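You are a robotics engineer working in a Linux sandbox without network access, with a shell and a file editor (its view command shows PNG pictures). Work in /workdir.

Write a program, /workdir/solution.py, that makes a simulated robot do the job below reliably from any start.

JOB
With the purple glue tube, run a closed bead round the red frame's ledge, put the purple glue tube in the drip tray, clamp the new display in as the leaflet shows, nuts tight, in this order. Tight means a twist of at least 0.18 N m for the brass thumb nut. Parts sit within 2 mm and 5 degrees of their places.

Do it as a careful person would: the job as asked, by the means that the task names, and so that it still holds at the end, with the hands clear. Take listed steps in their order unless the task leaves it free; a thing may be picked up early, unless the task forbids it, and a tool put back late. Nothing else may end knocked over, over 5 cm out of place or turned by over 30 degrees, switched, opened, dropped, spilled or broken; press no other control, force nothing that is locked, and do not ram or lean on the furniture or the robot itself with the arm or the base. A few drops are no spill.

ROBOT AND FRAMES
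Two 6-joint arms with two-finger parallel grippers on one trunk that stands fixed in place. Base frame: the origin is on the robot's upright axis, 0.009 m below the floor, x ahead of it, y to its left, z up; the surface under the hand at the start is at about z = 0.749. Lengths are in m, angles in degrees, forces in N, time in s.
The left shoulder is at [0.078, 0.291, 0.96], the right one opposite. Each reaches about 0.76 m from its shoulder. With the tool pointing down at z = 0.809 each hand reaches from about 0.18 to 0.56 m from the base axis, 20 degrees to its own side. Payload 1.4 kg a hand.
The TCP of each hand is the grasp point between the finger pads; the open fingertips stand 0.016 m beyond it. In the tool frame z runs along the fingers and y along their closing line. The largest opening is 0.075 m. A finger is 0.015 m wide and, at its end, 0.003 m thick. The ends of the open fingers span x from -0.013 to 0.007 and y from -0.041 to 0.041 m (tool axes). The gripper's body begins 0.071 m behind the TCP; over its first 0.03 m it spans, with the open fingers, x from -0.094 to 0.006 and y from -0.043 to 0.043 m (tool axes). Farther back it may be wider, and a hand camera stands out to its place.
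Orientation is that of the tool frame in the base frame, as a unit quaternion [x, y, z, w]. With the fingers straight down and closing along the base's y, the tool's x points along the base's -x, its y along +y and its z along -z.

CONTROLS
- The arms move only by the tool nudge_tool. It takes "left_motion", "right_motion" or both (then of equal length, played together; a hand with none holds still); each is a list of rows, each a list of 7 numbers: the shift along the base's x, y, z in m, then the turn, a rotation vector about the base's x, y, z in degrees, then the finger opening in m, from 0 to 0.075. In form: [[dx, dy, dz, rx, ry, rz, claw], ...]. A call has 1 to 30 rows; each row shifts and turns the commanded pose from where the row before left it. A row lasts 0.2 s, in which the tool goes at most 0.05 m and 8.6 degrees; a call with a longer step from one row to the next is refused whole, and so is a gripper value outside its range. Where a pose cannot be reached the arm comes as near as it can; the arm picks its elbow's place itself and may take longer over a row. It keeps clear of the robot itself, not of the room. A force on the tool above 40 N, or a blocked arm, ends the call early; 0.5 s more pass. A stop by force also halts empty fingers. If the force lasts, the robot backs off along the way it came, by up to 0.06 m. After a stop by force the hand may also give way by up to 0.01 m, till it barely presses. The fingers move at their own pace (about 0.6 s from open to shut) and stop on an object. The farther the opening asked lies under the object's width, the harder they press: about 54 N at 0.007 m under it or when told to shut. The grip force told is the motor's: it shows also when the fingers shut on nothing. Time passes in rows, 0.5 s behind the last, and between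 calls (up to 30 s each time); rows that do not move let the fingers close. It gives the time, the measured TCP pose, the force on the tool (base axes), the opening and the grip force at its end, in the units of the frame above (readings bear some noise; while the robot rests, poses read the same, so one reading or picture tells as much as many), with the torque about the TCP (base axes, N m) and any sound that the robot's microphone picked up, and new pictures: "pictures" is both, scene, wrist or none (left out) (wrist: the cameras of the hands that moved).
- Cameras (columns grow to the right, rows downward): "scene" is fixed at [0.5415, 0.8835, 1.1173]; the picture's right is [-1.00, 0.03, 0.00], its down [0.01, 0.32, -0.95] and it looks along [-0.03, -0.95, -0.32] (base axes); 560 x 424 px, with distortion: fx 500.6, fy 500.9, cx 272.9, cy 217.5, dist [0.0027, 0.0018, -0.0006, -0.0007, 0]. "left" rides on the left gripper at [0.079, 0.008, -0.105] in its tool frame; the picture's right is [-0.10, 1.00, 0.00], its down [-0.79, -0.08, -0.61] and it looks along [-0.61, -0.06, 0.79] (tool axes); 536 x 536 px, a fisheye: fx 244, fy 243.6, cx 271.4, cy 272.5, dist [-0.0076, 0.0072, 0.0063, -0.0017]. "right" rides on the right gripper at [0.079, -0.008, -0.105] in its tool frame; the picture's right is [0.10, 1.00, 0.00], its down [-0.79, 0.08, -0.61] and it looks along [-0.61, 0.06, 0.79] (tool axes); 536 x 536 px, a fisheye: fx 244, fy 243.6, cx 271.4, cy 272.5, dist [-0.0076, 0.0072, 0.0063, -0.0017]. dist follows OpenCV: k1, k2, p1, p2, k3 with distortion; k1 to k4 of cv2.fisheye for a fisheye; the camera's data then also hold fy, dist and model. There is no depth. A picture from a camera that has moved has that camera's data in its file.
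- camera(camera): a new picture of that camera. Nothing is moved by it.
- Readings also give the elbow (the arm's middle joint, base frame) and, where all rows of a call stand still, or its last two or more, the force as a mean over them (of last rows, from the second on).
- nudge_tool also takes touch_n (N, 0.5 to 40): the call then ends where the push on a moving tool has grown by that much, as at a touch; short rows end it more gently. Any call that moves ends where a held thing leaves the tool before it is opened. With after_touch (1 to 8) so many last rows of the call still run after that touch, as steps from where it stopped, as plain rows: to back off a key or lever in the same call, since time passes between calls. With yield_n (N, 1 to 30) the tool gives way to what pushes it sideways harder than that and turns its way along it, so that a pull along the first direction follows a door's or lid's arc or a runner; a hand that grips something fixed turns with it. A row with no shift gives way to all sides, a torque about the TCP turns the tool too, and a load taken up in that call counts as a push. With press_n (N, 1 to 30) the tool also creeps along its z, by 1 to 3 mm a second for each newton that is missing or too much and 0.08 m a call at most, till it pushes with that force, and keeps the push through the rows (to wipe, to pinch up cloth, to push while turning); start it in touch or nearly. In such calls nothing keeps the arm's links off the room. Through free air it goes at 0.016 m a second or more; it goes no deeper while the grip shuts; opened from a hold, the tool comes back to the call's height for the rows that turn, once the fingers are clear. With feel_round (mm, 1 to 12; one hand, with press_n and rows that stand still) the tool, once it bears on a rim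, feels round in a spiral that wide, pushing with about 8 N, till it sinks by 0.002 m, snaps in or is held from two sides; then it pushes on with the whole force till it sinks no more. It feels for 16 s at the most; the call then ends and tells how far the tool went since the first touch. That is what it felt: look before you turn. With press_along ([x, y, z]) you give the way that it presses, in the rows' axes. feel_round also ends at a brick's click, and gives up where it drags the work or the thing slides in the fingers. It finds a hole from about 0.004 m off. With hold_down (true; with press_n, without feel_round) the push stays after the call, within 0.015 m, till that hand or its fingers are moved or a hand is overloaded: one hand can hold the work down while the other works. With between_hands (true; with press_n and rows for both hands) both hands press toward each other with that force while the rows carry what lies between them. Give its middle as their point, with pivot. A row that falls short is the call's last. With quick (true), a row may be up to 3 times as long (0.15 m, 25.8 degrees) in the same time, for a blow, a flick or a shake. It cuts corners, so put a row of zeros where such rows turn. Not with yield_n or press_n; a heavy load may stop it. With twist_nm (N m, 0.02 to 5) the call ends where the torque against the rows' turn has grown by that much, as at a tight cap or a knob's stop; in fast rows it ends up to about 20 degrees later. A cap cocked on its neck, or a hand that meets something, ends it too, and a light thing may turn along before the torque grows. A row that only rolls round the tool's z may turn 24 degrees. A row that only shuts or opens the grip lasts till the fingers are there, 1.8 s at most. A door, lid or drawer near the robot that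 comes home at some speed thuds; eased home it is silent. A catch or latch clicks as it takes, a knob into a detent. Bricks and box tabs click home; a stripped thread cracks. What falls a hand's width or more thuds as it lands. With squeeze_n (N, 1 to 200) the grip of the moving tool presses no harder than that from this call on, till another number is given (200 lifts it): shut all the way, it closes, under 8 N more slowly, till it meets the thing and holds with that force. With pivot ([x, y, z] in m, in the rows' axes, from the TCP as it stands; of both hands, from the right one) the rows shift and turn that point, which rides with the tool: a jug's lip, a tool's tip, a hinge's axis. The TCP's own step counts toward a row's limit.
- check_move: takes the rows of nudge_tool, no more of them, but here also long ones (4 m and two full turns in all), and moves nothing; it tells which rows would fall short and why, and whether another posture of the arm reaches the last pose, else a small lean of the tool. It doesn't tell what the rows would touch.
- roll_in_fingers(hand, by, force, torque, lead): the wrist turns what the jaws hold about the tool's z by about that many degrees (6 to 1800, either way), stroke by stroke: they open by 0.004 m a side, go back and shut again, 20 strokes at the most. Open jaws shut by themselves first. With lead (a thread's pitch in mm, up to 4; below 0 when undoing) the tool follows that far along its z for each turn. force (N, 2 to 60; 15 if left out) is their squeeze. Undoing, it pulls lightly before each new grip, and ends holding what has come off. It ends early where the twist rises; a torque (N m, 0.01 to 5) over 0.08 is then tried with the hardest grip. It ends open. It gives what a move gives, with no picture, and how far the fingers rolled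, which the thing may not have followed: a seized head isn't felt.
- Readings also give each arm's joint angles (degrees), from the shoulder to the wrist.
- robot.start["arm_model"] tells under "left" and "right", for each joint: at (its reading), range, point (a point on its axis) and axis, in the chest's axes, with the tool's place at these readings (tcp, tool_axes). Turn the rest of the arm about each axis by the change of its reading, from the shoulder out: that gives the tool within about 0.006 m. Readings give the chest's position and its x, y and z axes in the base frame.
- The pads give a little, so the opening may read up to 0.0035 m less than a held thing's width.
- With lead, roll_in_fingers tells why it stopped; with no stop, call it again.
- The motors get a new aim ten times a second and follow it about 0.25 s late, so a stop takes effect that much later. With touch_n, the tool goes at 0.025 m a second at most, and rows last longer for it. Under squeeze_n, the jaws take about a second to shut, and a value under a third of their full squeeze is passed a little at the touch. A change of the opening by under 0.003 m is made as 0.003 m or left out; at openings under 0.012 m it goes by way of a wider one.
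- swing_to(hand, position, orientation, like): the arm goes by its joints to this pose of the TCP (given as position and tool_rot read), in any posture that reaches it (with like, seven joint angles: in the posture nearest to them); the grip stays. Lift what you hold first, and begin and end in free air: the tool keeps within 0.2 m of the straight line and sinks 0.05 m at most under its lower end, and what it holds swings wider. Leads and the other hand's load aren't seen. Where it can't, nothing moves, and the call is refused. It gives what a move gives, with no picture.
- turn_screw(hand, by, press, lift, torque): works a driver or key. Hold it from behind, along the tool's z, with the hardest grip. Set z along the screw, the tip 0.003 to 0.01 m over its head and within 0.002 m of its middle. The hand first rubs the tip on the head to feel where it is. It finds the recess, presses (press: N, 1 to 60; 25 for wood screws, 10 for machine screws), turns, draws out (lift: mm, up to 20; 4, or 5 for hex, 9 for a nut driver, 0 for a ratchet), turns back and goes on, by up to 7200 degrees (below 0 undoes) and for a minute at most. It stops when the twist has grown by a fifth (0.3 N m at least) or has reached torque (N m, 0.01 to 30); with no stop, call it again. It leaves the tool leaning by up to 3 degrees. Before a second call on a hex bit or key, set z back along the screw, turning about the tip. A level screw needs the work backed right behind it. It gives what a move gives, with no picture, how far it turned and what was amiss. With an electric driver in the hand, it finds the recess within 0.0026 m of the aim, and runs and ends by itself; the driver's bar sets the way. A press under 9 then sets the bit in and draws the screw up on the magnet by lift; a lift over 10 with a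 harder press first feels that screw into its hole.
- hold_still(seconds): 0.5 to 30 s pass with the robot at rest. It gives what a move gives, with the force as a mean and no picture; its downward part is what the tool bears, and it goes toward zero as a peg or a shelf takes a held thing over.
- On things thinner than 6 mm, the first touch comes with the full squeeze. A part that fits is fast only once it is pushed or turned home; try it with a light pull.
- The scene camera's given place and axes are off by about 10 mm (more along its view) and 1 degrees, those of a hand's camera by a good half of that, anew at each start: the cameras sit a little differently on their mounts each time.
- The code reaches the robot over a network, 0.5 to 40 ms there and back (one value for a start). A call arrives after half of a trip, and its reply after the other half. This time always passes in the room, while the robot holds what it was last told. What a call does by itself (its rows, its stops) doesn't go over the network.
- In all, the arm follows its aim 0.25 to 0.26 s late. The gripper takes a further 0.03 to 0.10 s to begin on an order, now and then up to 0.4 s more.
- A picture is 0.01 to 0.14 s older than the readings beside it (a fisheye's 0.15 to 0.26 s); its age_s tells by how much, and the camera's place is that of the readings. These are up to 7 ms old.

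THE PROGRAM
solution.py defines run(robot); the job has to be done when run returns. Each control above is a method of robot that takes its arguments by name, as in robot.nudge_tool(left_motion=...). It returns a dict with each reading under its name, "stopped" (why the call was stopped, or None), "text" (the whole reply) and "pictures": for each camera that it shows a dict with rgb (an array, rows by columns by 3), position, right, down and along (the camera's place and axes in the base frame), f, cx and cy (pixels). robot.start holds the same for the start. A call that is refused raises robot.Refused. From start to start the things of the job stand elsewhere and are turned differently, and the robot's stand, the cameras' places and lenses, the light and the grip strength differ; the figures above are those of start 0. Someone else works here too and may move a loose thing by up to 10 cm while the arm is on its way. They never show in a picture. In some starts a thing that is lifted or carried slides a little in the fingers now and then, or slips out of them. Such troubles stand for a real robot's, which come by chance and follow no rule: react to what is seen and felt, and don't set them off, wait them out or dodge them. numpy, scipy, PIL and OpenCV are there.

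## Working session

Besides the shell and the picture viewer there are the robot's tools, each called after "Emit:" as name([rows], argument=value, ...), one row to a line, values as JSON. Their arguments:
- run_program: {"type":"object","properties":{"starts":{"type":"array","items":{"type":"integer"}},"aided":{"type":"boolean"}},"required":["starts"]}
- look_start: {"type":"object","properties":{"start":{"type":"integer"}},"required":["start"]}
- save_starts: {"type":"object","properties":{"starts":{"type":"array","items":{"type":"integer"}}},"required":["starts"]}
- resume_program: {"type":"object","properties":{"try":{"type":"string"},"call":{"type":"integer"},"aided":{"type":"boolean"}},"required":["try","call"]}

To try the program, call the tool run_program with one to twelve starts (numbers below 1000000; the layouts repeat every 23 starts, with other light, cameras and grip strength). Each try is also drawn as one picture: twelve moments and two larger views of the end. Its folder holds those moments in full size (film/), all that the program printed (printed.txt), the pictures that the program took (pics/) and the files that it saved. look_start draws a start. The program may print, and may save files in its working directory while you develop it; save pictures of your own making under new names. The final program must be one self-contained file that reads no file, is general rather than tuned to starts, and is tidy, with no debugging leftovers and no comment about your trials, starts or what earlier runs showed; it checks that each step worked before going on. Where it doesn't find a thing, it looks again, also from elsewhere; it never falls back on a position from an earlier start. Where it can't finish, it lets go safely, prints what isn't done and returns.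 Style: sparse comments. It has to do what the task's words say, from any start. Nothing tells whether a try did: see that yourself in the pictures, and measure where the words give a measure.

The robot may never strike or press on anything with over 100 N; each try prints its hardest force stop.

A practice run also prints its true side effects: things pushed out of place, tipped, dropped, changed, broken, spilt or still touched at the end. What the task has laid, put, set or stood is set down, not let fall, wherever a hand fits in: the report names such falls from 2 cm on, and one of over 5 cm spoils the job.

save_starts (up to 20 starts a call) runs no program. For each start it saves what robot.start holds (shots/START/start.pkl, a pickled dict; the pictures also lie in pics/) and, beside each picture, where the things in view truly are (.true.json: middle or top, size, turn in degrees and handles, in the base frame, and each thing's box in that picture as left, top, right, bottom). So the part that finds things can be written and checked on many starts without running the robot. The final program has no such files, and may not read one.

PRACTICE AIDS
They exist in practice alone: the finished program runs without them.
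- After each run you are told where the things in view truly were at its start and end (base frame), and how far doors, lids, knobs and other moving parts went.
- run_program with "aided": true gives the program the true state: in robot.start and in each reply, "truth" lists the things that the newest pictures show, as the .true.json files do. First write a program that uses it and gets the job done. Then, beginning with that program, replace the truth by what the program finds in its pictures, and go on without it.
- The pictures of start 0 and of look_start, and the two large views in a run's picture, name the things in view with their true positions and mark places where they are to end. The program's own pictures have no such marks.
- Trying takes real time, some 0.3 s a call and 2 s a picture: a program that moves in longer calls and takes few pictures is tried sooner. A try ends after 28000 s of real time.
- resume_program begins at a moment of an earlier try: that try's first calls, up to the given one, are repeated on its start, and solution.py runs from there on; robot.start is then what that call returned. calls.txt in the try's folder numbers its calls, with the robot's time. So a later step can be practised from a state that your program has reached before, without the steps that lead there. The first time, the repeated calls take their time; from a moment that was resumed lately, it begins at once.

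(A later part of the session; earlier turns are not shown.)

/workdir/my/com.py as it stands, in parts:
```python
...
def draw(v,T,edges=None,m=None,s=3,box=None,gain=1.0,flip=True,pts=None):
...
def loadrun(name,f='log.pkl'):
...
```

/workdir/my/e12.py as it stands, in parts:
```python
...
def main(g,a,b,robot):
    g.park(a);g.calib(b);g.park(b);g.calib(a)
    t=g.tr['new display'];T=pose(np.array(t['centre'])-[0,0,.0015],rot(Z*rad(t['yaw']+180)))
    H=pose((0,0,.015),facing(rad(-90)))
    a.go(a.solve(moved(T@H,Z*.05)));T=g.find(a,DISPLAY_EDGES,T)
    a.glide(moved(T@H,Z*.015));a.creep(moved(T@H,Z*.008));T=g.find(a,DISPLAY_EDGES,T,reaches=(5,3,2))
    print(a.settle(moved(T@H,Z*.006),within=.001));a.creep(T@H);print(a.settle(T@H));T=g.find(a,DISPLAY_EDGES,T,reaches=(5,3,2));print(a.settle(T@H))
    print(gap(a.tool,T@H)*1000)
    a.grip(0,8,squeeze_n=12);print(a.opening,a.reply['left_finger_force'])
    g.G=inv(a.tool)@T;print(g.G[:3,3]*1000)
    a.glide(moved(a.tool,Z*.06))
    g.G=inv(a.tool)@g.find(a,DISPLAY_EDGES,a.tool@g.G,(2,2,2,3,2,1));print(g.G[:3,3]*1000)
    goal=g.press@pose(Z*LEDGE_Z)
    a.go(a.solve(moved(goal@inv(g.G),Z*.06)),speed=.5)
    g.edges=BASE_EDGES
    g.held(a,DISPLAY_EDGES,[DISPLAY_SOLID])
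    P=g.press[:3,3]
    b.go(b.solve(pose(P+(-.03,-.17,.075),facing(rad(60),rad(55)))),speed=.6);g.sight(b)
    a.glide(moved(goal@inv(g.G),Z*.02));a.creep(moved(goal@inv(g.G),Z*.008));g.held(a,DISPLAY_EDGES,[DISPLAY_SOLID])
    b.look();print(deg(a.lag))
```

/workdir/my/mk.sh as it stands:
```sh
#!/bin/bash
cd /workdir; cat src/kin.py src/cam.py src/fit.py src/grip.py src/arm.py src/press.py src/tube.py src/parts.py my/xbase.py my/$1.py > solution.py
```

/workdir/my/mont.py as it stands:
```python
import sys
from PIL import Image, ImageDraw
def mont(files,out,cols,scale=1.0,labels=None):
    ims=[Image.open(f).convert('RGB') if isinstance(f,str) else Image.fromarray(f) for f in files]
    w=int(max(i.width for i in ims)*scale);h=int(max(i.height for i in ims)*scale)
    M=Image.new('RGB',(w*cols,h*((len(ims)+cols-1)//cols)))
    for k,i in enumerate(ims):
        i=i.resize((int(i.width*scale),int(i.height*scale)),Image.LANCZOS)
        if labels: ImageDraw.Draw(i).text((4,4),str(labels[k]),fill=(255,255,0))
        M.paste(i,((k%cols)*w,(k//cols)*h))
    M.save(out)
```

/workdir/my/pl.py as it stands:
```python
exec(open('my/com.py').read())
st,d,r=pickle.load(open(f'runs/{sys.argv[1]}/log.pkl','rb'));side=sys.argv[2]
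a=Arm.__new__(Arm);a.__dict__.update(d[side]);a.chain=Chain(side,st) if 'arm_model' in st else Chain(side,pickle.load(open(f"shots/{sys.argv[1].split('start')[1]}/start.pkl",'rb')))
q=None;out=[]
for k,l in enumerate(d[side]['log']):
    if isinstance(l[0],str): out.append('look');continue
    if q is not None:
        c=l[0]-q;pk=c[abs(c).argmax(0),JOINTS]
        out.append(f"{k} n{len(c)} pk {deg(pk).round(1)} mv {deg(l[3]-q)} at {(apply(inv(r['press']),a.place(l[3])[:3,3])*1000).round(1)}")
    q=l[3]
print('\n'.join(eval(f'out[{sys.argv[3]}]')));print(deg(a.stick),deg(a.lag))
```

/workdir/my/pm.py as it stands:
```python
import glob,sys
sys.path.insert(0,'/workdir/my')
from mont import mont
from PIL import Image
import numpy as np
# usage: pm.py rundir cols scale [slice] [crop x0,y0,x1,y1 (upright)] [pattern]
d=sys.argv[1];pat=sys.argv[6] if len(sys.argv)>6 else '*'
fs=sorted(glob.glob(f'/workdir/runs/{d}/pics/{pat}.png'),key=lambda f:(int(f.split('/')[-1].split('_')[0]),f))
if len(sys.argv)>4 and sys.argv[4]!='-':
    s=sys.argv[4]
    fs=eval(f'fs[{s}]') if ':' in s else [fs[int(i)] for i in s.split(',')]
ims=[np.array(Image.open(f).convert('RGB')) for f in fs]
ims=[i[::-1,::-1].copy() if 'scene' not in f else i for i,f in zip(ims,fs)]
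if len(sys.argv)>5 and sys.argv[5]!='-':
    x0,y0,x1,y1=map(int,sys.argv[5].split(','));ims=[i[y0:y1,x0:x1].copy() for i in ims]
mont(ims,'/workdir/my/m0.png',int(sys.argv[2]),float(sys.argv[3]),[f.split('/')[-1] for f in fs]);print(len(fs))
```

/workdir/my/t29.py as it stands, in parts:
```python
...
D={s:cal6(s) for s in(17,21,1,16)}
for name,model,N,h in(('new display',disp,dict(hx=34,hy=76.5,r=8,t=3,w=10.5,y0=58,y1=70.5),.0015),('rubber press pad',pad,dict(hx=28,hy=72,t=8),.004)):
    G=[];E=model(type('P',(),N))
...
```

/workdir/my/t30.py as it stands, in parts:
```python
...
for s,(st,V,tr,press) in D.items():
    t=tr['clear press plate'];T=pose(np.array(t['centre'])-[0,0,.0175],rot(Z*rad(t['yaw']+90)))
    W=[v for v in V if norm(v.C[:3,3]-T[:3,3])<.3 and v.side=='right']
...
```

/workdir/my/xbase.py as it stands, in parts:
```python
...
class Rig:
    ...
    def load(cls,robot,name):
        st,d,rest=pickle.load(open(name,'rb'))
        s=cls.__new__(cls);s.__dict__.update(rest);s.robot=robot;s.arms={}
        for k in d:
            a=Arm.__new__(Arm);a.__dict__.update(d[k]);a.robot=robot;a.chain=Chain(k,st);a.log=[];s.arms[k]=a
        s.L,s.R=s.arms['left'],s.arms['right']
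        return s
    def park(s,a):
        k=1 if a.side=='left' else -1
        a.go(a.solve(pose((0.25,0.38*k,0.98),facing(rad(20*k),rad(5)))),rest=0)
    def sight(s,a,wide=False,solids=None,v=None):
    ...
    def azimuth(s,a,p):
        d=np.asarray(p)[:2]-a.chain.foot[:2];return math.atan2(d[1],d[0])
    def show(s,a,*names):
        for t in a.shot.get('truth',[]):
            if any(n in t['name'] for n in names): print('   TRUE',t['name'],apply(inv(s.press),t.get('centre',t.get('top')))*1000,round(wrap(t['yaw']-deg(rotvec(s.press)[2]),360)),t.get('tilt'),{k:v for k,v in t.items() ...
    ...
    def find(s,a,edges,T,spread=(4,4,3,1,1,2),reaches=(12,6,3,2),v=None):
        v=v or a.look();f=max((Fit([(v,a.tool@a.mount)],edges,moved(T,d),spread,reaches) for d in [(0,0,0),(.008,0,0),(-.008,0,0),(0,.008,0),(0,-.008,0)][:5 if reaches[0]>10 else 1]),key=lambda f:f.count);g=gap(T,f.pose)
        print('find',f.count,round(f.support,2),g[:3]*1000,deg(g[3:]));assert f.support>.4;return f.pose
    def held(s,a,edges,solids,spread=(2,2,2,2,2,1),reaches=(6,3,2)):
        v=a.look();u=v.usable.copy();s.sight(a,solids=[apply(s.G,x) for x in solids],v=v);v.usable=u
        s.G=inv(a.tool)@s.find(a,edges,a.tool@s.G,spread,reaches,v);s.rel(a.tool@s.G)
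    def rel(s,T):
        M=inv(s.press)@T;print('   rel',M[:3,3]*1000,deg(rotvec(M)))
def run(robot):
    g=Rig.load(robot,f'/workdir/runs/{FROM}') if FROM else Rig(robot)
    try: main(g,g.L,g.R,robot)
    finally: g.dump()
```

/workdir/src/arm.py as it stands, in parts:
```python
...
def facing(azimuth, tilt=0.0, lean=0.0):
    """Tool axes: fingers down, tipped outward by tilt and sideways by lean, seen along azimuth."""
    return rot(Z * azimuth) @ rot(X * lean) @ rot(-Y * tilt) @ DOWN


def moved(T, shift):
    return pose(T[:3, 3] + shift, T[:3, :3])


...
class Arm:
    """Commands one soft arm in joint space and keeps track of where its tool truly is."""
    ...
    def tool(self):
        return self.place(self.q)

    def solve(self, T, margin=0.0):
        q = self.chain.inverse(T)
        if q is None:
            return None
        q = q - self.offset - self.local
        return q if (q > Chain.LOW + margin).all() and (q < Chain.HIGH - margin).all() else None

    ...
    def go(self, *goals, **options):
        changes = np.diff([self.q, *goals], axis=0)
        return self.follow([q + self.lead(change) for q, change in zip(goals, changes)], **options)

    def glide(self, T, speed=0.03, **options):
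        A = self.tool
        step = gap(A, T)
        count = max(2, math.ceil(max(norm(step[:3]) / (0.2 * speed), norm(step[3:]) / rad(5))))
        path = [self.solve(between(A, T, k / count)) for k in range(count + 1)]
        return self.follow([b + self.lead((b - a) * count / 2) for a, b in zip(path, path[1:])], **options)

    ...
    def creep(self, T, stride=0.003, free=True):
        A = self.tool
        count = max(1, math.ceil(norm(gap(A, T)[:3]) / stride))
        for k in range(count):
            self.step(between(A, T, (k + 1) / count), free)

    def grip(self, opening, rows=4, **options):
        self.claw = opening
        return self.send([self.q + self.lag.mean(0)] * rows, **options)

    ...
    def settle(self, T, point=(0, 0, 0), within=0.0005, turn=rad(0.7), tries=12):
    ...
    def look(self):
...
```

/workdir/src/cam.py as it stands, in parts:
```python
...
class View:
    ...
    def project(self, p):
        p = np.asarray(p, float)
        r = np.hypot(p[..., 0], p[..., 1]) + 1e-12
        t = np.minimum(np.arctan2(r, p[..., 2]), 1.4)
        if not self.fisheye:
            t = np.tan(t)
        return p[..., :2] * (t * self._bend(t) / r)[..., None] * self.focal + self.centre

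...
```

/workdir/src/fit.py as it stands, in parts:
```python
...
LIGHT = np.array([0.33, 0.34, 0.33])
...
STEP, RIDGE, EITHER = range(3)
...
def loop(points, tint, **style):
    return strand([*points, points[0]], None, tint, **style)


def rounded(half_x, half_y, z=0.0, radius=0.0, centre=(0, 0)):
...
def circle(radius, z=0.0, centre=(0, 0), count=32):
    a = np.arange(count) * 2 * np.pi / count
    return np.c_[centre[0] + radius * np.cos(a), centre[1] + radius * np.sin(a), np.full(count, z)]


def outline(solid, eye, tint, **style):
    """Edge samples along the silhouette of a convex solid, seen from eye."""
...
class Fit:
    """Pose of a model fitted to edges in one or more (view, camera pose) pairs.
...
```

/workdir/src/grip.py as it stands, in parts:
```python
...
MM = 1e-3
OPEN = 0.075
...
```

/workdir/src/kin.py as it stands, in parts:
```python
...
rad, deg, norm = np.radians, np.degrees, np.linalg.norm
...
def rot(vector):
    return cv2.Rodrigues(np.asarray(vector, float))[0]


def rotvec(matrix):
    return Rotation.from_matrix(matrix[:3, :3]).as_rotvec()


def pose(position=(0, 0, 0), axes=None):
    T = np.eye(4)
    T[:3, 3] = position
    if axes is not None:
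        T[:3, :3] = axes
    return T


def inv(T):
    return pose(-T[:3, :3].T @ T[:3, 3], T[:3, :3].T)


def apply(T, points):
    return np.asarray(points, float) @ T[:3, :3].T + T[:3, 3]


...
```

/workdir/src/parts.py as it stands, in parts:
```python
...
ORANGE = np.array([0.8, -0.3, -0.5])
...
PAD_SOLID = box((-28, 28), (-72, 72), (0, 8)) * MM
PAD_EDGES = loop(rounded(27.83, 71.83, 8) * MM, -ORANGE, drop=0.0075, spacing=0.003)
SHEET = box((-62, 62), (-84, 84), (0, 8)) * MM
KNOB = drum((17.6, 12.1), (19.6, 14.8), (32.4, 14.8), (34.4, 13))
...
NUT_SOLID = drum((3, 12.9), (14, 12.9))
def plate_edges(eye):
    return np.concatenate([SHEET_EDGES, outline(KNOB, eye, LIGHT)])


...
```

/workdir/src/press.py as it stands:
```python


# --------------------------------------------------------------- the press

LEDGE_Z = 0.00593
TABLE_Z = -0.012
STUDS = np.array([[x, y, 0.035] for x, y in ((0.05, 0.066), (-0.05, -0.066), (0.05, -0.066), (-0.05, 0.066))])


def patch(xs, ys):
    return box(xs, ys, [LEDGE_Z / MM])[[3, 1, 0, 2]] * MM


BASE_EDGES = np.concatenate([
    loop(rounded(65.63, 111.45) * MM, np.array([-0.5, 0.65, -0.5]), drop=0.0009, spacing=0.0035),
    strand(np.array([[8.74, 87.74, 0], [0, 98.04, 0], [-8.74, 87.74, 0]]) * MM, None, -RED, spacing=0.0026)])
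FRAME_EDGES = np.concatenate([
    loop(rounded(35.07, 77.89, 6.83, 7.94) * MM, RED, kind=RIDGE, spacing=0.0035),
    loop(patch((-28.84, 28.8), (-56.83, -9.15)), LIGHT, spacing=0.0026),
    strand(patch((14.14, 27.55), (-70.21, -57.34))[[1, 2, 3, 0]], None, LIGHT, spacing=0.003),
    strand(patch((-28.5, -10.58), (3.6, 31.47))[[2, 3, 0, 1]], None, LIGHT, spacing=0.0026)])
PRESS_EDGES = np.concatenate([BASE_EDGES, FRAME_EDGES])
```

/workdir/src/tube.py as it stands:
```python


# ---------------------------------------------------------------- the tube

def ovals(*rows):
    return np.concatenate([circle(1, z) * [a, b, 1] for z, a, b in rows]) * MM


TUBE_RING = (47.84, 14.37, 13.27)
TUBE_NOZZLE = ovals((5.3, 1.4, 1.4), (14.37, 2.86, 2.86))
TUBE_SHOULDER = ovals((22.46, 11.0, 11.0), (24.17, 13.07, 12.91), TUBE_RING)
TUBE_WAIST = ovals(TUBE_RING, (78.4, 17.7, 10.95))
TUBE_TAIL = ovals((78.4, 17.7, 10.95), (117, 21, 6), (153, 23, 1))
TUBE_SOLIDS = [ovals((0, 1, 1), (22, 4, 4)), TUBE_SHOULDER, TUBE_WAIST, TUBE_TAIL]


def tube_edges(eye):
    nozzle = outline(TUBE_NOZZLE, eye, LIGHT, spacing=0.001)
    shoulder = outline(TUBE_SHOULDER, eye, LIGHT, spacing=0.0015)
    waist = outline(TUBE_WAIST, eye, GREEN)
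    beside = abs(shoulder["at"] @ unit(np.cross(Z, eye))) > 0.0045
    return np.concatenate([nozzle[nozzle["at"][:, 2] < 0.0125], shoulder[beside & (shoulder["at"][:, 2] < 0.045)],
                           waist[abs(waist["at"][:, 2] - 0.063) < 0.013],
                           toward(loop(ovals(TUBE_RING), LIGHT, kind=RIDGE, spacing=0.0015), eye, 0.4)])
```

```bash
cd /workdir && cat > my/t32.py <<'EOF'
exec(open('my/com.py').read())
st,d,r,V=loadrun('021_start21');ims=[]
for v in V['right'][-3:]:
    uv=v.project(apply(inv(v.C)@r['press'],[0,0,.005])).astype(int);x,y=uv
    ims.append(cv2.resize(v.rgb[y-35:y+25,x-60:x+60][::-1,::-1]*1.4,None,fx=4.4,fy=4.4,interpolation=cv2.INTER_CUBIC).clip(0,255).astype(np.uint8))
mont(ims,'my/m0.png',3);ims=[]
for v in V['left'][-4:-1]:
    uv=v.project(apply(inv(v.C)@r['press'],[0,0.05,.005])).astype(int);x,y=uv
    ims.append(cv2.resize(v.rgb[y-90:y+110,x-105:x+105][::-1,::-1]*1.4,None,fx=2.5,fy=2.5,interpolation=cv2.INTER_CUBIC).clip(0,255).astype(np.uint8))
mont(ims,'my/m1.png',3)
a,b=cv2.imread('my/m0.png'),cv2.imread('my/m1.png');w=min(a.shape[1],b.shape[1]);cv2.imwrite('my/m0.png',np.vstack([a[:,:w],b[:,:w]]))
EOF
python my/t32.py; python my/pl.py 021_start21 left :
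```

```text
1 n4 pk [ 0.8  2.1 -0.2  1.4  0.   0.9] mv [ 0.07  0.08  0.03  0.31 -0.02  0.12] at [ 1.8 -1.1 28.5]
2 n4 pk [ 0.   2.2 -0.2  0.1  0.  -0.6] mv [ 0.    0.28 -0.1   0.13 -0.04 -0.11] at [ 1.  -0.7 26.9]
3 n4 pk [ 0.   2.  -0.2  0.1  1.2  0.8] mv [0.   0.32 0.02 0.01 0.02 0.09] at [ 0.2  0.1 24.5]
look
5 n4 pk [ 0.   1.6 -0.2  0.1 -1.1  0.8] mv [ 0.    0.03  0.02 -0.01 -0.17 -0.01] at [-0.3 -0.1 24.1]
look
7 n4 pk [ 0.   1.8 -0.2 -0.9 -0.8  0.9] mv [ 0.    0.    0.01 -0.17 -0.06  0.22] at [ 0.2 -0.7 24. ]
8 n4 pk [ 0.   1.9 -0.2  0.1  0.  -0.8] mv [ 0.    0.11  0.01 -0.    0.05 -0.13] at [-0.1 -0.3 23.2]
9 n4 pk [ 0.  -0.2 -0.2  0.7 -0.8 -0. ] mv [ 0.   -0.01 -0.03  0.49 -0.12  0.11] at [-1.6  0.6 23.5]
10 n4 pk [ 0.  -0.2 -0.2 -1.4  1.2 -0.7] mv [ 0.    0.02 -0.02 -0.2   0.21 -0.04] at [-0.6  0.5 23.4]
11 n4 pk [ 0.  -0.2 -0.2 -1.  -1.  -0.7] mv [ 0.   -0.03  0.05 -0.13 -0.21 -0.04] at [-0.7 -0.2 23.3]
12 n4 pk [ 0.  -0.2 -0.2 -0.8  1.1 -0. ] mv [ 0.    0.01 -0.04  0.    0.21  0.02] at [-0.2  0.2 23.4]
13 n4 pk [ 0.  -0.2 -0.2  0.1 -0.9 -0. ] mv [ 0.   -0.03  0.06  0.05 -0.12 -0.02] at [-0.8  0.3 23.4]
14 n4 pk [ 0.  -0.2 -0.2 -1.1  0.  -0.7] mv [ 0.   -0.03  0.01 -0.26  0.03 -0.04] at [ 0.1 -0.4 23.4]
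15 n4 pk [ 0.  -0.2 -0.2  0.6 -0.7 -0. ] mv [ 0.    0.06 -0.09  0.31 -0.13  0.08] at [-0.9 -0.  23.3]
16 n4 pk [ 0.  -0.2 -0.2 -0.9  0.9 -0.8] mv [ 0.   -0.    0.01 -0.11  0.2  -0.13] at [-0.3  0.1 23.4]
17 n4 pk [ 0.  -0.2 -0.2  0.1 -0.8  0.8] mv [ 0.   -0.05  0.06 -0.01 -0.11  0.12] at [-0.5  0.  23.4]
18 n4 pk [ 0.  -0.2 -0.2 -0.8  0.  -0.7] mv [ 0.   -0.01  0.03 -0.19  0.03 -0.13] at [-0.1 -0.3 23.3]
look
20 n4 pk [ 0.  -0.2 -0.2  0.1  0.  -0. ] mv [ 0.    0.01 -0.02  0.03  0.06  0.04] at [ 0.1 -0.2 23.4]
look
22 n8 pk [ 0.  -5.  -4.1  7.5  0.  -0. ] mv [ 0.   -3.6  -2.78  6.9   0.02  0.15] at [-1.5  1.4 62.7]
look
look
[[ 0.21  1.22  0.6  -0.46  0.24  0.21]
 [ 0.35  0.51  0.9   0.11  0.13  0.1 ]] [[ 0.55  0.87  0.68  0.95  0.76  0.49]
 [-0.55 -1.33 -1.15 -0.74 -0.75 -0.5 ]]
```

View /workdir/my/m0.png

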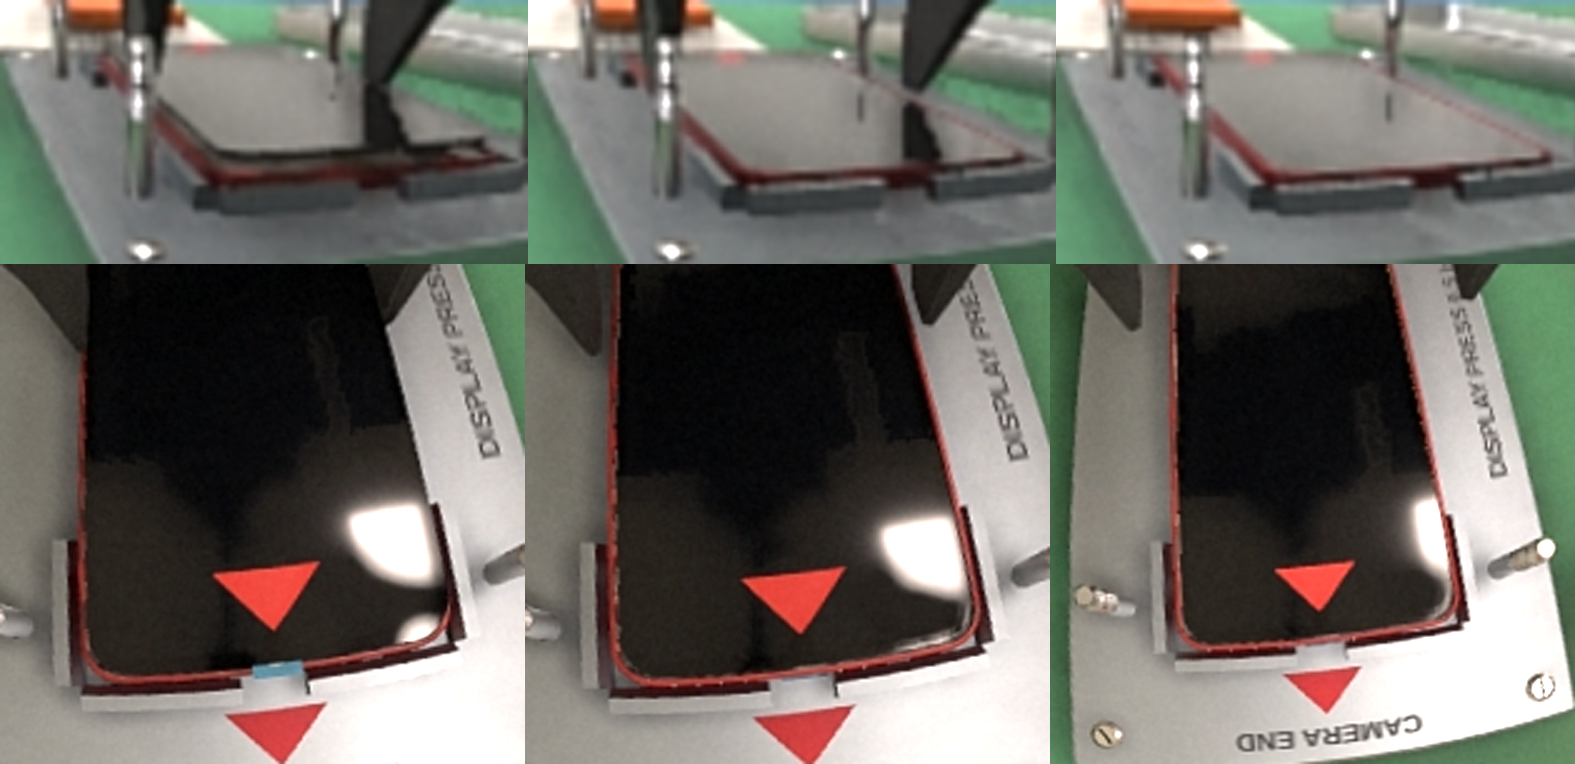

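```bash
cd /workdir
tail -1 runs/021_start21/calls.txt; cat > my/e14.py <<'EOF'
FROM='021_start21/log.pkl'
def main(g,a,b,robot):
    P=g.press[:3,3]
    b.glide(moved(b.tool,Z*.08),.1);g.park(b)
    t=g.tr['rubber press pad'];T=pose(np.array(t['centre'])-[0,0,.004],rot(Z*rad(t['yaw']+90)))
    H=pose((0,0,.018),facing(rad(-90)))
    a.glide(moved(a.tool,Z*.05),.1)
    a.go(a.solve(moved(T@H,Z*.05)));T=g.find(a,PAD_EDGES,T)
    a.glide(moved(T@H,Z*.008));a.creep(T@H);print(a.settle(T@H,within=.001))
    a.grip(0,8,squeeze_n=10);print(a.opening,a.reply['left_finger_force'])
    g.G=inv(a.tool)@T
    a.glide(moved(a.tool,Z*.06))
    g.G=inv(a.tool)@g.find(a,PAD_EDGES,a.tool@g.G,(2,2,2,3,2,1));print(g.G[:3,3]*1000)
    goal=g.press@pose(Z*.0079)
    a.go(a.solve(moved(goal@inv(g.G),Z*.06)),speed=.5)
    a.glide(moved(goal@inv(g.G),Z*.012));g.held(a,PAD_EDGES,[PAD_SOLID]);a.creep(moved(goal@inv(g.G),Z*.002));print(a.settle(moved(goal@inv(g.G),Z*.001),g.G[:3,3],within=.0007))
    g.held(a,PAD_EDGES,[PAD_SOLID]);a.grip(.07);a.glide(moved(a.tool,Z*.06));g.sight(a);g.rel(g.find(a,PAD_EDGES,goal,reaches=(4,3,2)));g.show(a,'new dis','red fr','pad')
    a.claw=OPEN;a.glide(moved(a.tool,Z*.06),.1);g.park(a)
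    t=g.tr['clear press plate'];T=pose(np.array(t['centre'])-[0,0,.0175],rot(Z*rad(t['yaw']-90)))
    az=g.azimuth(b,T[:3,3])
    b.go(b.solve(pose(T[:3,3]+Z*.09,facing(az-rad(40),rad(0)))))
    v=b.look()
    T=max((Fit([(v,b.tool@b.mount)],plate_edges,moved(T,d)@pose(Z*.0175)@pose(axes=rot(rad(t['tilt'])*rot(Z*k)@X))@pose(-Z*.0175),(6,6,6,5,5,2),(12,6,3,2)) for k in np.arange(4)*np.pi/2 for d in [(.008,0,0),(-.008,0,0),(0,.008,0),(0,-.008,0)]),key=lambda f:f.count).pose
    T=g.find(b,plate_edges,T,v=v);g.T=T;g.rel(T);g.show(b,'plate')
EOF
my/mk.sh e14; sed -i "s#a.chain=Chain(k,st)#a.chain=Chain(k,pickle.load(open('/workdir/shots/'+name.split('start')[1].split('/')[0]+'/start.pkl','rb')))#" my/xbase.py; my/mk.sh e14
```

```text
111 122.2 s camera
```

Emit:
resume_program(try="021_start21", call=111, aided=true)

```text
start 21: the program crashed; ended at 169 s after 35 calls; force stops 0; side effects: none; picture: runs/022_start21/film.png
truly, at the start (base frame, m): purple glue tube middle [0.571, -0.009, 0.827], turned -19.0 degrees; red frame middle [0.411, 0.048, 0.754], turned -179.0 degrees; drip top [0.555, 0.175, 0.742], turned -73.0 degrees; new display middle [0.298, 0.295, 0.752], turned 179.0 degrees; rubber press pad middle [0.403, 0.293, 0.755], turned -91.0 degrees; clear press plate middle [0.541, -0.16, 0.768], turned 13.0 degrees; brass thumb nut middle [0.346, -0.326, 0.745], turned 74.0 degrees; brass thumb nut middle [0.286, -0.042, 0.745], turned 67.0 degrees; brass thumb nut middle [0.272, -0.234, 0.745], turned 43.0 degrees; brass thumb nut middle [0.314, 0.129, 0.745], turned 165.0 degrees; clamp rest middle [0.443, -0.187, 0.745], turned -93.0 degrees; display rest middle [0.348, 0.294, 0.745], turned -91.0 degrees; drip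 tray middle [0.555, 0.175, 0.747], turned -73.0 degrees; glue stand middle [0.571, -0.009, 0.769], turned -109.0 degrees; teal mister middle [0.448, -0.417, 0.793], turned -89.0 degrees; blue swab tube middle [0.548, -0.4, 0.779], turned -89.0 degrees
truly, at the end (base frame, m): purple glue tube middle [0.571, -0.009, 0.827], turned -19.0 degrees; red frame middle [0.41, 0.048, 0.754], turned -179.0 degrees; drip top [0.555, 0.175, 0.742], turned -73.0 degrees; new display middle [0.41, 0.048, 0.756], turned -179.0 degrees; rubber press pad middle [0.411, 0.049, 0.761], turned -89.0 degrees; clear press plate middle [0.541, -0.16, 0.768], turned 13.0 degrees; brass thumb nut middle [0.346, -0.326, 0.745], turned 74.0 degrees; brass thumb nut middle [0.286, -0.042, 0.745], turned 67.0 degrees; brass thumb nut middle [0.272, -0.234, 0.745], turned 43.0 degrees; brass thumb nut middle [0.314, 0.129, 0.745], turned 165.0 degrees; cleaning caddy middle [0.329, -0.499, 0.755], turned -89.0 degrees; teal mister middle [0.448, -0.417, 0.793], turned -89.0 degrees; display rest middle [0.348, 0.294, 0.745], turned -91.0 degrees; yellow lens brush middle [0.439, -0.497, 0.791], turned -89.0 degrees; orange squeegee middle [0.451, -0.572, 0.769], turned -69.0 degrees; blue swab tube middle [0.548, -0.4, 0.779], turned -89.0 degrees
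find 133 1.0 [-1.74  2.44 -2.11] [0.57 0.28 0.11]
0
0.0545 10.1
find 107 0.98 [-0.39 -0.97 -1.7 ] [-1.29 -0.48  0.08]
[-1.51 -0.46 19.95]
sight left 133 0.98 [ 0.44 -0.64  0.65] [0.29 0.43 0.08]
find 98 0.9 [ 0.26  0.3  -0.08] [-0.17  0.44 -0.12]
   rel [ 1.68 -1.07 22.22] [-0.25  0.37 -0.37]
1
sight left 150 0.97 [ 0.13  1.37 -0.15] [ 0.08 -0.11 -0.09]
find 107 0.98 [ 0.09 -0.02  0.26] [ 0.29 -0.11  0.08]
   rel [0.42 1.21 9.11] [ 0.11 -0.2   0.03]
sight left 175 0.99 [ 0.14 -0.53 -0.51] [-0.06 -0.05  0.1 ]
find 133 1.0 [0.35 1.33 0.81] [ 0.03  0.48 -0.17]
   rel [0.37 1.32 8.71] [ 0.04  0.48 -0.17]
   TRUE red frame [-1.    0.02  4.  ] -180 180 {}
   TRUE new display [-1.    0.02  6.  ] -180 180 {}
   TRUE rubber press pad [ 0.02  1.   11.  ] -90 0 {}
Traceback (most recent call last):
  File "solution.py", line 702, in run
    try: main(g,g.L,g.R,robot)
         ~~~~^^^^^^^^^^^^^^^^^
  File "solution.py", line 724, in main
    b.go(b.solve(pose(T[:3,3]+Z*.09,facing(az-rad(40),rad(0)))))
    ~~~~^^^^^^^^^^^^^^^^^^^^^^^^^^^^^^^^^^^^^^^^^^^^^^^^^^^^^^^^
  File "solution.py", line 482, in go
    changes = np.diff([self.q, *goals], axis=0)
ValueError: setting an array element with a sequence. The requested array has an inhomogeneous shape after 1 dimensions. The detected shape was (2,) + inhomogeneous part.
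```

```bash
cd /workdir && python - <<'EOF'
s=open('/workdir/my/xbase.py').read()
s=s.replace("def run(robot):",'''    def near(s,a,p,az,t=0):
        for e in range(0,70,5):
            q=a.solve(pose(p,facing(az,rad(t+e))),rad(4))
            if q is not None: return q
def run(robot):''')
open('/workdir/my/xbase.py','w').write(s)
EOF
tail -1 runs/022_start21/calls.txt; cat > my/e15.py <<'EOF'
FROM='022_start21/log.pkl'
def main(g,a,b,robot):
    P=g.press[:3,3]
    t=g.tr['clear press plate'];T=pose(np.array(t['centre'])-[0,0,.0175],rot(Z*rad(t['yaw']-90)))
    az=g.azimuth(b,T[:3,3])
    b.go(g.near(b,T[:3,3]+Z*.09,az))
    v=b.look()
    T=max((Fit([(v,b.tool@b.mount)],plate_edges,moved(T,d)@pose(Z*.0175)@pose(axes=rot(rad(t['tilt'])*rot(Z*k)@X))@pose(-Z*.0175),(6,6,6,5,5,2),(12,6,3,2)) for k in np.arange(4)*np.pi/2 for d in [(.008,0,0),(-.008,0,0),(0,.008,0),(0,-.008,0)]),key=lambda f:f.count).pose
    T=g.find(b,plate_edges,T,v=v);g.rel(T);g.show(b,'plate')
    C=[]
    for sym in(0,np.pi):
        goal=g.press@pose(Z*.016,rot(Z*sym))
        for psi in range(0,360,10):
            for tilt in range(0,50,5):
                H=pose(Z*.029,facing(rad(psi),rad(tilt)))
                Q=[b.solve(moved(M@H,Z*h),rad(5)) for M in(T,goal) for h in(0,.07)]
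                if all(q is not None for q in Q) and min(q[2] for q in Q)>rad(-45): C.append((tilt+.1*max(abs(deg(q[5])) for q in Q),psi,tilt,goal,H))
    _,psi,tilt,goal,H=min(C,key=lambda c:c[0]);print(psi,tilt)
    b.go(b.solve(moved(T@H,Z*.045)),speed=.6);T=g.find(b,plate_edges,T,reaches=(8,4,2))
    b.glide(moved(T@H,Z*.006));b.creep(T@H);T=g.find(b,plate_edges,T,reaches=(5,3,2));print(b.settle(T@H,within=.001,turn=rad(1)))
    b.grip(0,10,squeeze_n=8);b.grip(0,5,squeeze_n=40);print(b.opening,b.reply['right_finger_force'])
    g.G=inv(b.tool)@T
    b.glide(moved(b.tool,Z*.06))
    g.G=inv(b.tool)@g.find(b,plate_edges,b.tool@g.G,(2,2,2,3,3,3));print(g.G[:3,3]*1000)
    b.go(b.solve(moved(goal@inv(g.G),Z*.06)),speed=.5)
    h=lambda:g.held(b,plate_edges,[SHEET],(.5,.5,.5,.5,.5,.5),(3,2))
    h();b.glide(moved(goal@inv(g.G),Z*.03));h();b.creep(moved(goal@inv(g.G),Z*.023));h()
    for k in range(2): print(b.settle(moved(goal@inv(g.G),Z*.021),g.G[:3,3],within=np.array([4e-4,4e-4,1e-3]),turn=rad([.7,.7,.25])));h()
    g.goal=goal
EOF
my/mk.sh e15
```

```text
146 169.1 s nudge_tool
```

Emit:
resume_program(try="022_start21", call=146, aided=true)

```text
start 21: the program ran to its end; ended at 242 s after 60 calls; force stops 0; side effects: dp plate is still touched; picture: runs/023_start21/film.png
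truly, at the start (base frame, m): purple glue tube middle [0.571, -0.009, 0.827], turned -19.0 degrees; red frame middle [0.411, 0.048, 0.754], turned -179.0 degrees; drip top [0.555, 0.175, 0.742], turned -73.0 degrees; new display middle [0.298, 0.295, 0.752], turned 179.0 degrees; rubber press pad middle [0.403, 0.293, 0.755], turned -91.0 degrees; clear press plate middle [0.541, -0.16, 0.768], turned 13.0 degrees; brass thumb nut middle [0.346, -0.326, 0.745], turned 74.0 degrees; brass thumb nut middle [0.286, -0.042, 0.745], turned 67.0 degrees; brass thumb nut middle [0.272, -0.234, 0.745], turned 43.0 degrees; brass thumb nut middle [0.314, 0.129, 0.745], turned 165.0 degrees; clamp rest middle [0.443, -0.187, 0.745], turned -93.0 degrees; display rest middle [0.348, 0.294, 0.745], turned -91.0 degrees; drip tray middle [0.555, 0.175, 0.747], turned -73.0 degrees; glue stand middle [0.571, -0.009, 0.769], turned -109.0 degrees; teal mister middle [0.448, -0.417, 0.793], turned -89.0 degrees; blue swab tube middle [0.548, -0.4, 0.779], turned -89.0 degrees
truly, at the end (base frame, m): purple glue tube middle [0.574, 0.022, 0.827], turned -37.0 degrees; red frame middle [0.41, 0.048, 0.754], turned -179.0 degrees; drip top [0.555, 0.175, 0.742], turned -73.0 degrees; new display middle [0.41, 0.048, 0.756], turned -179.0 degrees; rubber press pad middle [0.411, 0.049, 0.761], turned -89.0 degrees; clear press plate middle [0.417, 0.048, 0.804], turned 91.0 degrees; brass thumb nut middle [0.346, -0.326, 0.745], turned 74.0 degrees; brass thumb nut middle [0.286, -0.042, 0.745], turned 67.0 degrees; brass thumb nut middle [0.272, -0.234, 0.745], turned 43.0 degrees; brass thumb nut middle [0.314, 0.129, 0.745], turned 165.0 degrees; glue stand middle [0.574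, 0.022, 0.769], turned -127.0 degrees; drip tray middle [0.555, 0.175, 0.747], turned -73.0 degrees; clamp rest middle [0.443, -0.187, 0.745], turned -93.0 degrees; display rest middle [0.348, 0.294, 0.745], turned -91.0 degrees; leaflet middle [0.775, 0.076, 0.871], turned -97.0 degrees; spares rest middle [0.459, 0.622, 0.745], turned -89.0 degrees
find 287 0.97 [-0. -0. -0.] [-0.01  0.   -0.  ]
   rel [ 124.31 -224.09   -3.89] [ -2.84   7.56 -79.57]
   TRUE clear press plate [ 126.35 -210.24   18.  ] 12 7 {}
70 20
find 273 0.92 [-6.11  5.02  0.19] [-0.25  0.35  0.69]
find 209 0.77 [-0.27  1.02 -3.61] [0.05 0.48 0.27]
4
0.0293 33.9
find 219 0.96 [-1.27  0.27  2.  ] [ 0.15 -0.51  0.04]
[11.72 -0.14 26.1 ]
sight right 36 0.62 [-2.03 -2.57  0.34] [-0.06  0.03  0.55]
find 213 0.94 [-0.1   0.25  0.04] [-0.03  0.01  0.02]
   rel [-9.04 -5.34 64.83] [-1.4   1.67  0.99]
sight right 36 0.63 [-0.11  1.84  0.02] [-0.    0.    0.23]
find 213 0.94 [ 0.05 -0.04  0.03] [ 0.05 -0.04 -0.01]
   rel [-3.51 -3.48 39.77] [-0.94  0.88  0.2 ]
sight right 36 0.64 [-0.77 -0.58  0.17] [-0.03  0.02  0.09]
find 218 0.96 [0.03 0.04 0.01] [ 0.06  0.02 -0.01]
   rel [-3.35 -3.13 37.07] [-0.58  0.53  0.13]
12
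sight right 35 0.62 [ 0.24  0.2  -0.06] [ 0.01 -0.01 -0.07]
find 222 0.98 [ 0.08  0.25 -0.01] [ 0.57 -0.03  0.15]
   rel [-0.22 -0.01 33.74] [0.41 0.02 0.15]
12
sight right 35 0.62 [ 0.13 -0.25 -0.03] [ 0.   -0.   -0.02]
find 222 0.98 [0.01 0.02 0.03] [ 0.1  -0.    0.04]
   rel [-0.71 -0.87 33.55] [0.35 0.15 0.05]
```

```bash
cd /workdir && python my/pm.py 023_start21 3 1 '-7,-5,-1'; cat runs/023_start21/calls.txt | sed -n '146,182p' | tr '\n' ';'
```

```text
3
146 169.1 s nudge_tool;147 172.4 s nudge_tool;148 173.4 s hold_still;149 173.4 s camera;150 175.7 s nudge_tool;151 176.8 s hold_still;152 176.8 s camera;153 178.9 s nudge_tool;154 179.8 s nudge_tool;155 180.7 s nudge_tool;156 181.7 s nudge_tool;157 182.6 s nudge_tool;158 183.6 s hold_still;159 183.6 s camera;160 184.9 s nudge_tool;161 186.2 s nudge_tool;162 187.6 s nudge_tool;163 188.9 s nudge_tool;164 191.4 s nudge_tool;165 192.9 s nudge_tool;166 195.8 s nudge_tool;167 196.8 s hold_still;168 196.9 s camera;169 201.9 s nudge_tool;170 202.9 s hold_still;171 202.9 s camera;172 204.4 s nudge_tool;173 205.4 s hold_still;174 205.5 s camera;175 206.4 s nudge_tool;176 207.3 s nudge_tool;177 208.3 s hold_still;178 208.3 s camera;179 209.7 s nudge_tool;180 211.1 s nudge_tool;181 212.4 s nudge_tool;182 213.7 s nudge_tool;
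```

View /workdir/my/m0.png

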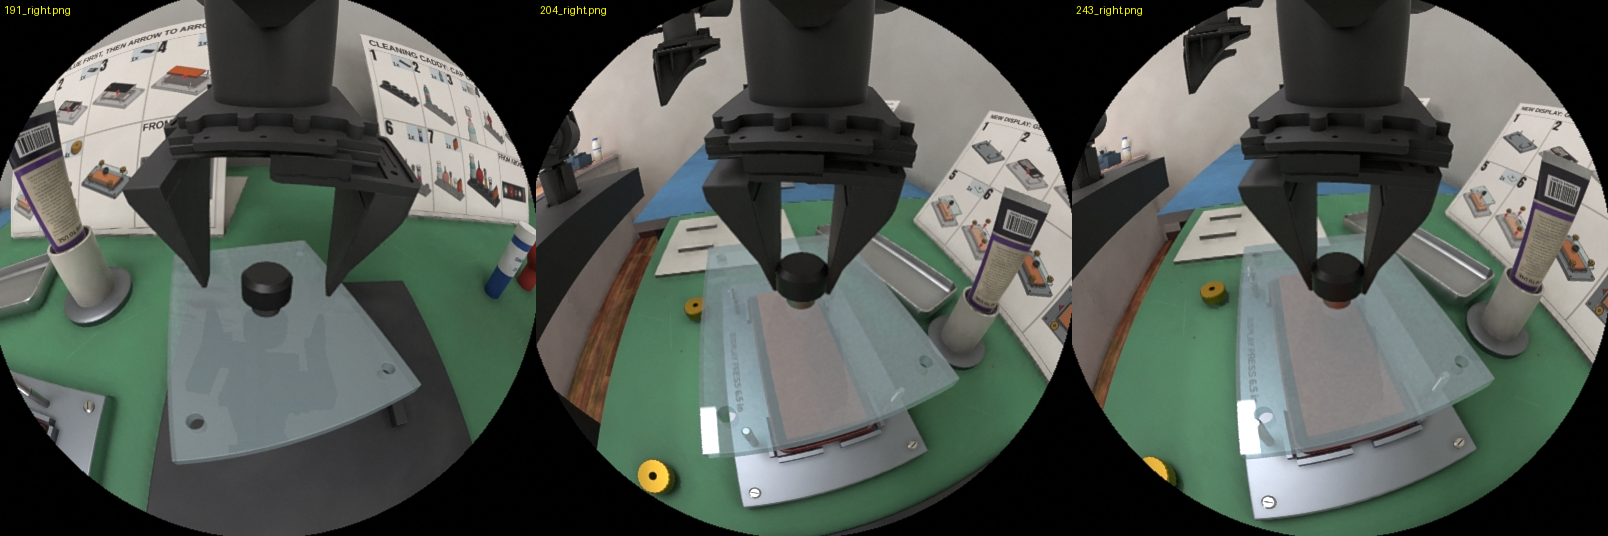

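```bash
cd /workdir && cat >> src/fit.py <<'EOF'


def shifted(edges, T):
    edges = edges.copy()
    edges["at"] = apply(T, edges["at"])
    for name in ("along", "out"):
        edges[name] = edges[name] @ T[:3, :3].T
    return edges
EOF
cat > my/t33.py <<'EOF'
exec(open('my/com.py').read())
st,d,r,V=loadrun('023_start21');ims=[];press=r['press']
E=np.concatenate([BASE_EDGES,shifted(PAD_EDGES,pose((.00037,.0013,.008),rot(Z*rad(-.17))))])
for v in V['right'][-5:]:
    f=Fit([(v,v.C)],E,press,(6,6,6,1.5,1.5,1.5),(12,6,3,2))
    p=Fit([(v,v.C)],plate_edges,v.tool@r['G'],(1,1,1,1,1,1),(3,2));M=inv(f.pose)@p.pose
    print(f.count,f.support,f.sigma*1000,M[:3,3]*1000,deg(rotvec(M)),[apply(inv(press),t['centre'])*1000-[0,0,17.5] for t in v.truth if 'plate' in t['name']])
    ims.append(draw(v,inv(v.C)@f.pose,E,s=2,box=340))
mont([ims[0],ims[-1]],'my/m0.png',2)
EOF
python my/t33.py
```

```text
258 0.8037383177570093 [0.06 0.12 0.19 2.94 3.76 1.09] [-2.32 -4.27 66.99] [-2.24  1.21  0.67] [array([-3.07, -3.95, 65.5 ])]
237 0.7719869706840391 [0.06 0.12 0.17 2.68 2.86 1.04] [ 3.94 -2.96 44.37] [-1.55  0.48 -0.14] [array([ 2.95, -3.05, 43.5 ])]
226 0.738562091503268 [0.06 0.13 0.18 2.67 2.91 1.13] [ 4.1  -2.6  40.01] [-1.26  0.3  -0.3 ] [array([ 2.96, -2.05, 39.5 ])]
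193 0.6327868852459017 [0.08 0.11 0.23 3.34 4.66 1.39] [ 6.24 -0.33 35.2 ] [ 0.94 -2.86 -0.14] [array([ 6. , -0.1, 36.5])]
198 0.6491803278688525 [0.07 0.12 0.18 2.54 2.96 1.3 ] [ 6.81 -0.15 37.16] [-0.42 -0.34 -0.41] [array([ 6. , -0.1, 36.5])]
```

View /workdir/my/m0.png

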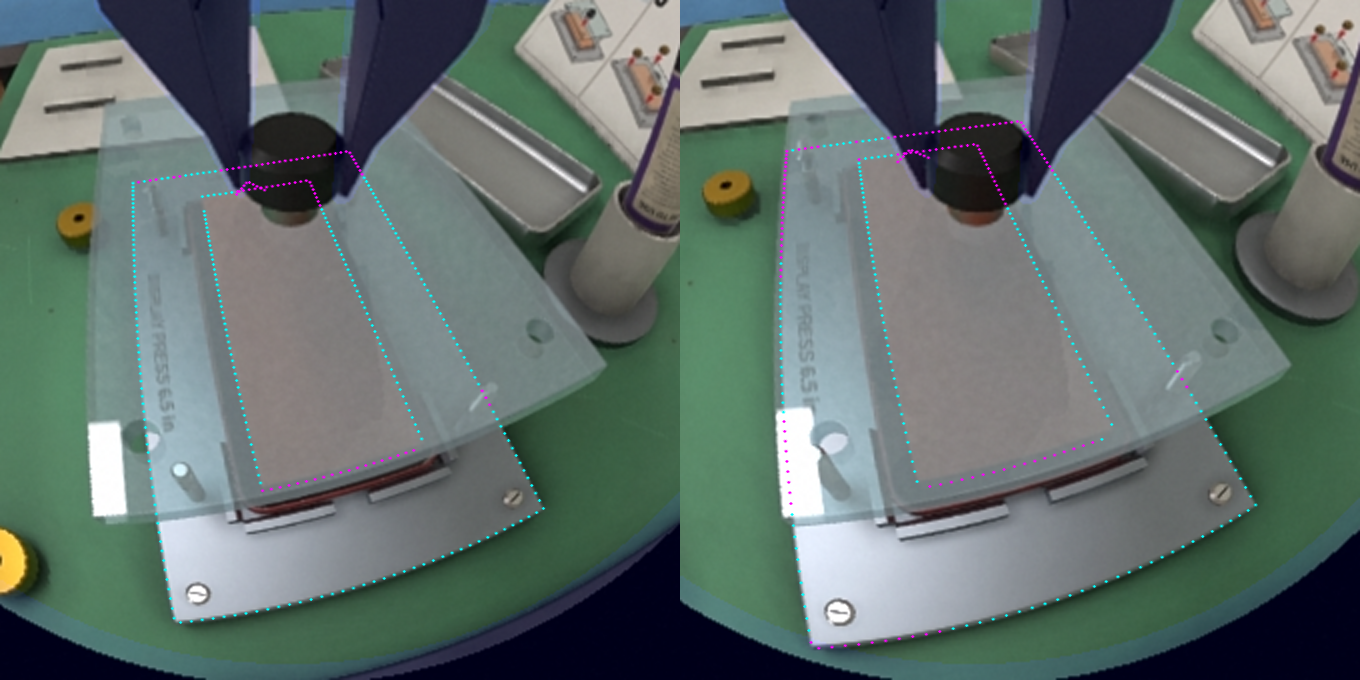

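```bash
cd /workdir && tail -1 runs/023_start21/calls.txt; cat >> src/press.py <<'EOF'


def stud_edges(eye, above=0.005, studs=STUDS):
    pin = np.r_[circle(2.95, 3, count=16), circle(2.95, 34, count=16), circle(2.1, 35, count=16)] * MM
    edges = np.concatenate([outline(pin + stud * [1, 1, 0], eye, LIGHT, kind=EITHER) for stud in studs])
    return edges[edges["at"][:, 2] > above]
EOF
cat > my/e16.py <<'EOF'
FROM='023_start21/log.pkl'
E0=np.concatenate([BASE_EDGES,shifted(loop(rounded(27.83, 71.83, 8) * MM, -ORANGE, spacing=0.003),pose((.00037,.0013,.008),rot(Z*rad(-.17))))])
def edges1(eye): return np.concatenate([E0,stud_edges(eye)])
def edges2(eye): return np.concatenate([E0,stud_edges(eye,.026),shifted(plate_edges(eye-Z*.016),pose(Z*.016))])
def main(g,a,b,robot):
    P=g.press[:3,3];goal=g.goal;g.edges=edges1;g.seen['right']=g.seen['right'][:4]
    h=lambda:g.held(b,plate_edges,[KNOB],(.5,.5,.5,.5,.5,.5),(3,2))
    b.creep(moved(b.tool,Z*.006));g.sight(b,True);h()
    for k in range(2): print(b.settle(moved(goal@inv(g.G),Z*.022),g.G[:3,3],within=np.array([4e-4,4e-4,1e-3]),turn=rad([.7,.7,.25])));h();g.show(b,'plate')
    b.creep(moved(goal@inv(g.G),Z*.012),.002,False);h();g.show(b,'plate')
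    b.creep(moved(goal@inv(g.G),Z*-.002),.002,False);h();g.show(b,'plate')
    b.grip(.06);b.glide(moved(b.tool,Z*.06));g.sight(b);g.rel(g.find(b,plate_edges,goal,reaches=(4,3,2)));g.show(b,'plate')
    g.edges=edges2
    T=pose((0.286, -0.042, 0.738));H=pose(Z*.018,facing(rad(50),0))
    b.go(b.solve(moved(T@H,Z*.06)));T=g.find(b,nut_edges,T,(6,6,3,.5,.5,.01))
    b.glide(moved(T@H,Z*.015));T=g.find(b,nut_edges,T,(2,2,2,.5,.5,.01),(6,3,2));b.creep(moved(T@H,Z*.002));print(b.settle(T@H,within=.001))
    T=g.find(b,nut_edges,T,(2,2,2,.5,.5,.01),(6,3,2))
    b.grip(0,10,squeeze_n=12);print(b.opening,b.reply['right_finger_force'])
    g.G=inv(b.tool)@T
    b.glide(moved(b.tool,Z*.07))
    g.G=inv(b.tool)@g.find(b,nut_edges,b.tool@g.G,(2,2,2,2,2,.01),(6,3,2));print(g.G[:3,3]*1000)
    goal=g.press@pose(STUDS[1])
    h=lambda:g.held(b,nut_edges,[NUT_SOLID],(.5,.5,.5,.5,.5,.01),(3,2))
    b.go(b.solve(moved(goal@inv(g.G),Z*.02)),speed=.5);h();b.creep(moved(goal@inv(g.G),Z*.005));h()
    print(b.settle(moved(goal@inv(g.G),Z*.002),g.G[:3,3],within=np.array([4e-4,4e-4,1e-3])));h();g.show(b,'nut')
    a.go(g.near(a,P+(-.08,.13,.06),rad(-80),35));g.sight(a,True);g.edges=None
EOF
my/mk.sh e16
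```

```text
206 242.2 s camera
```

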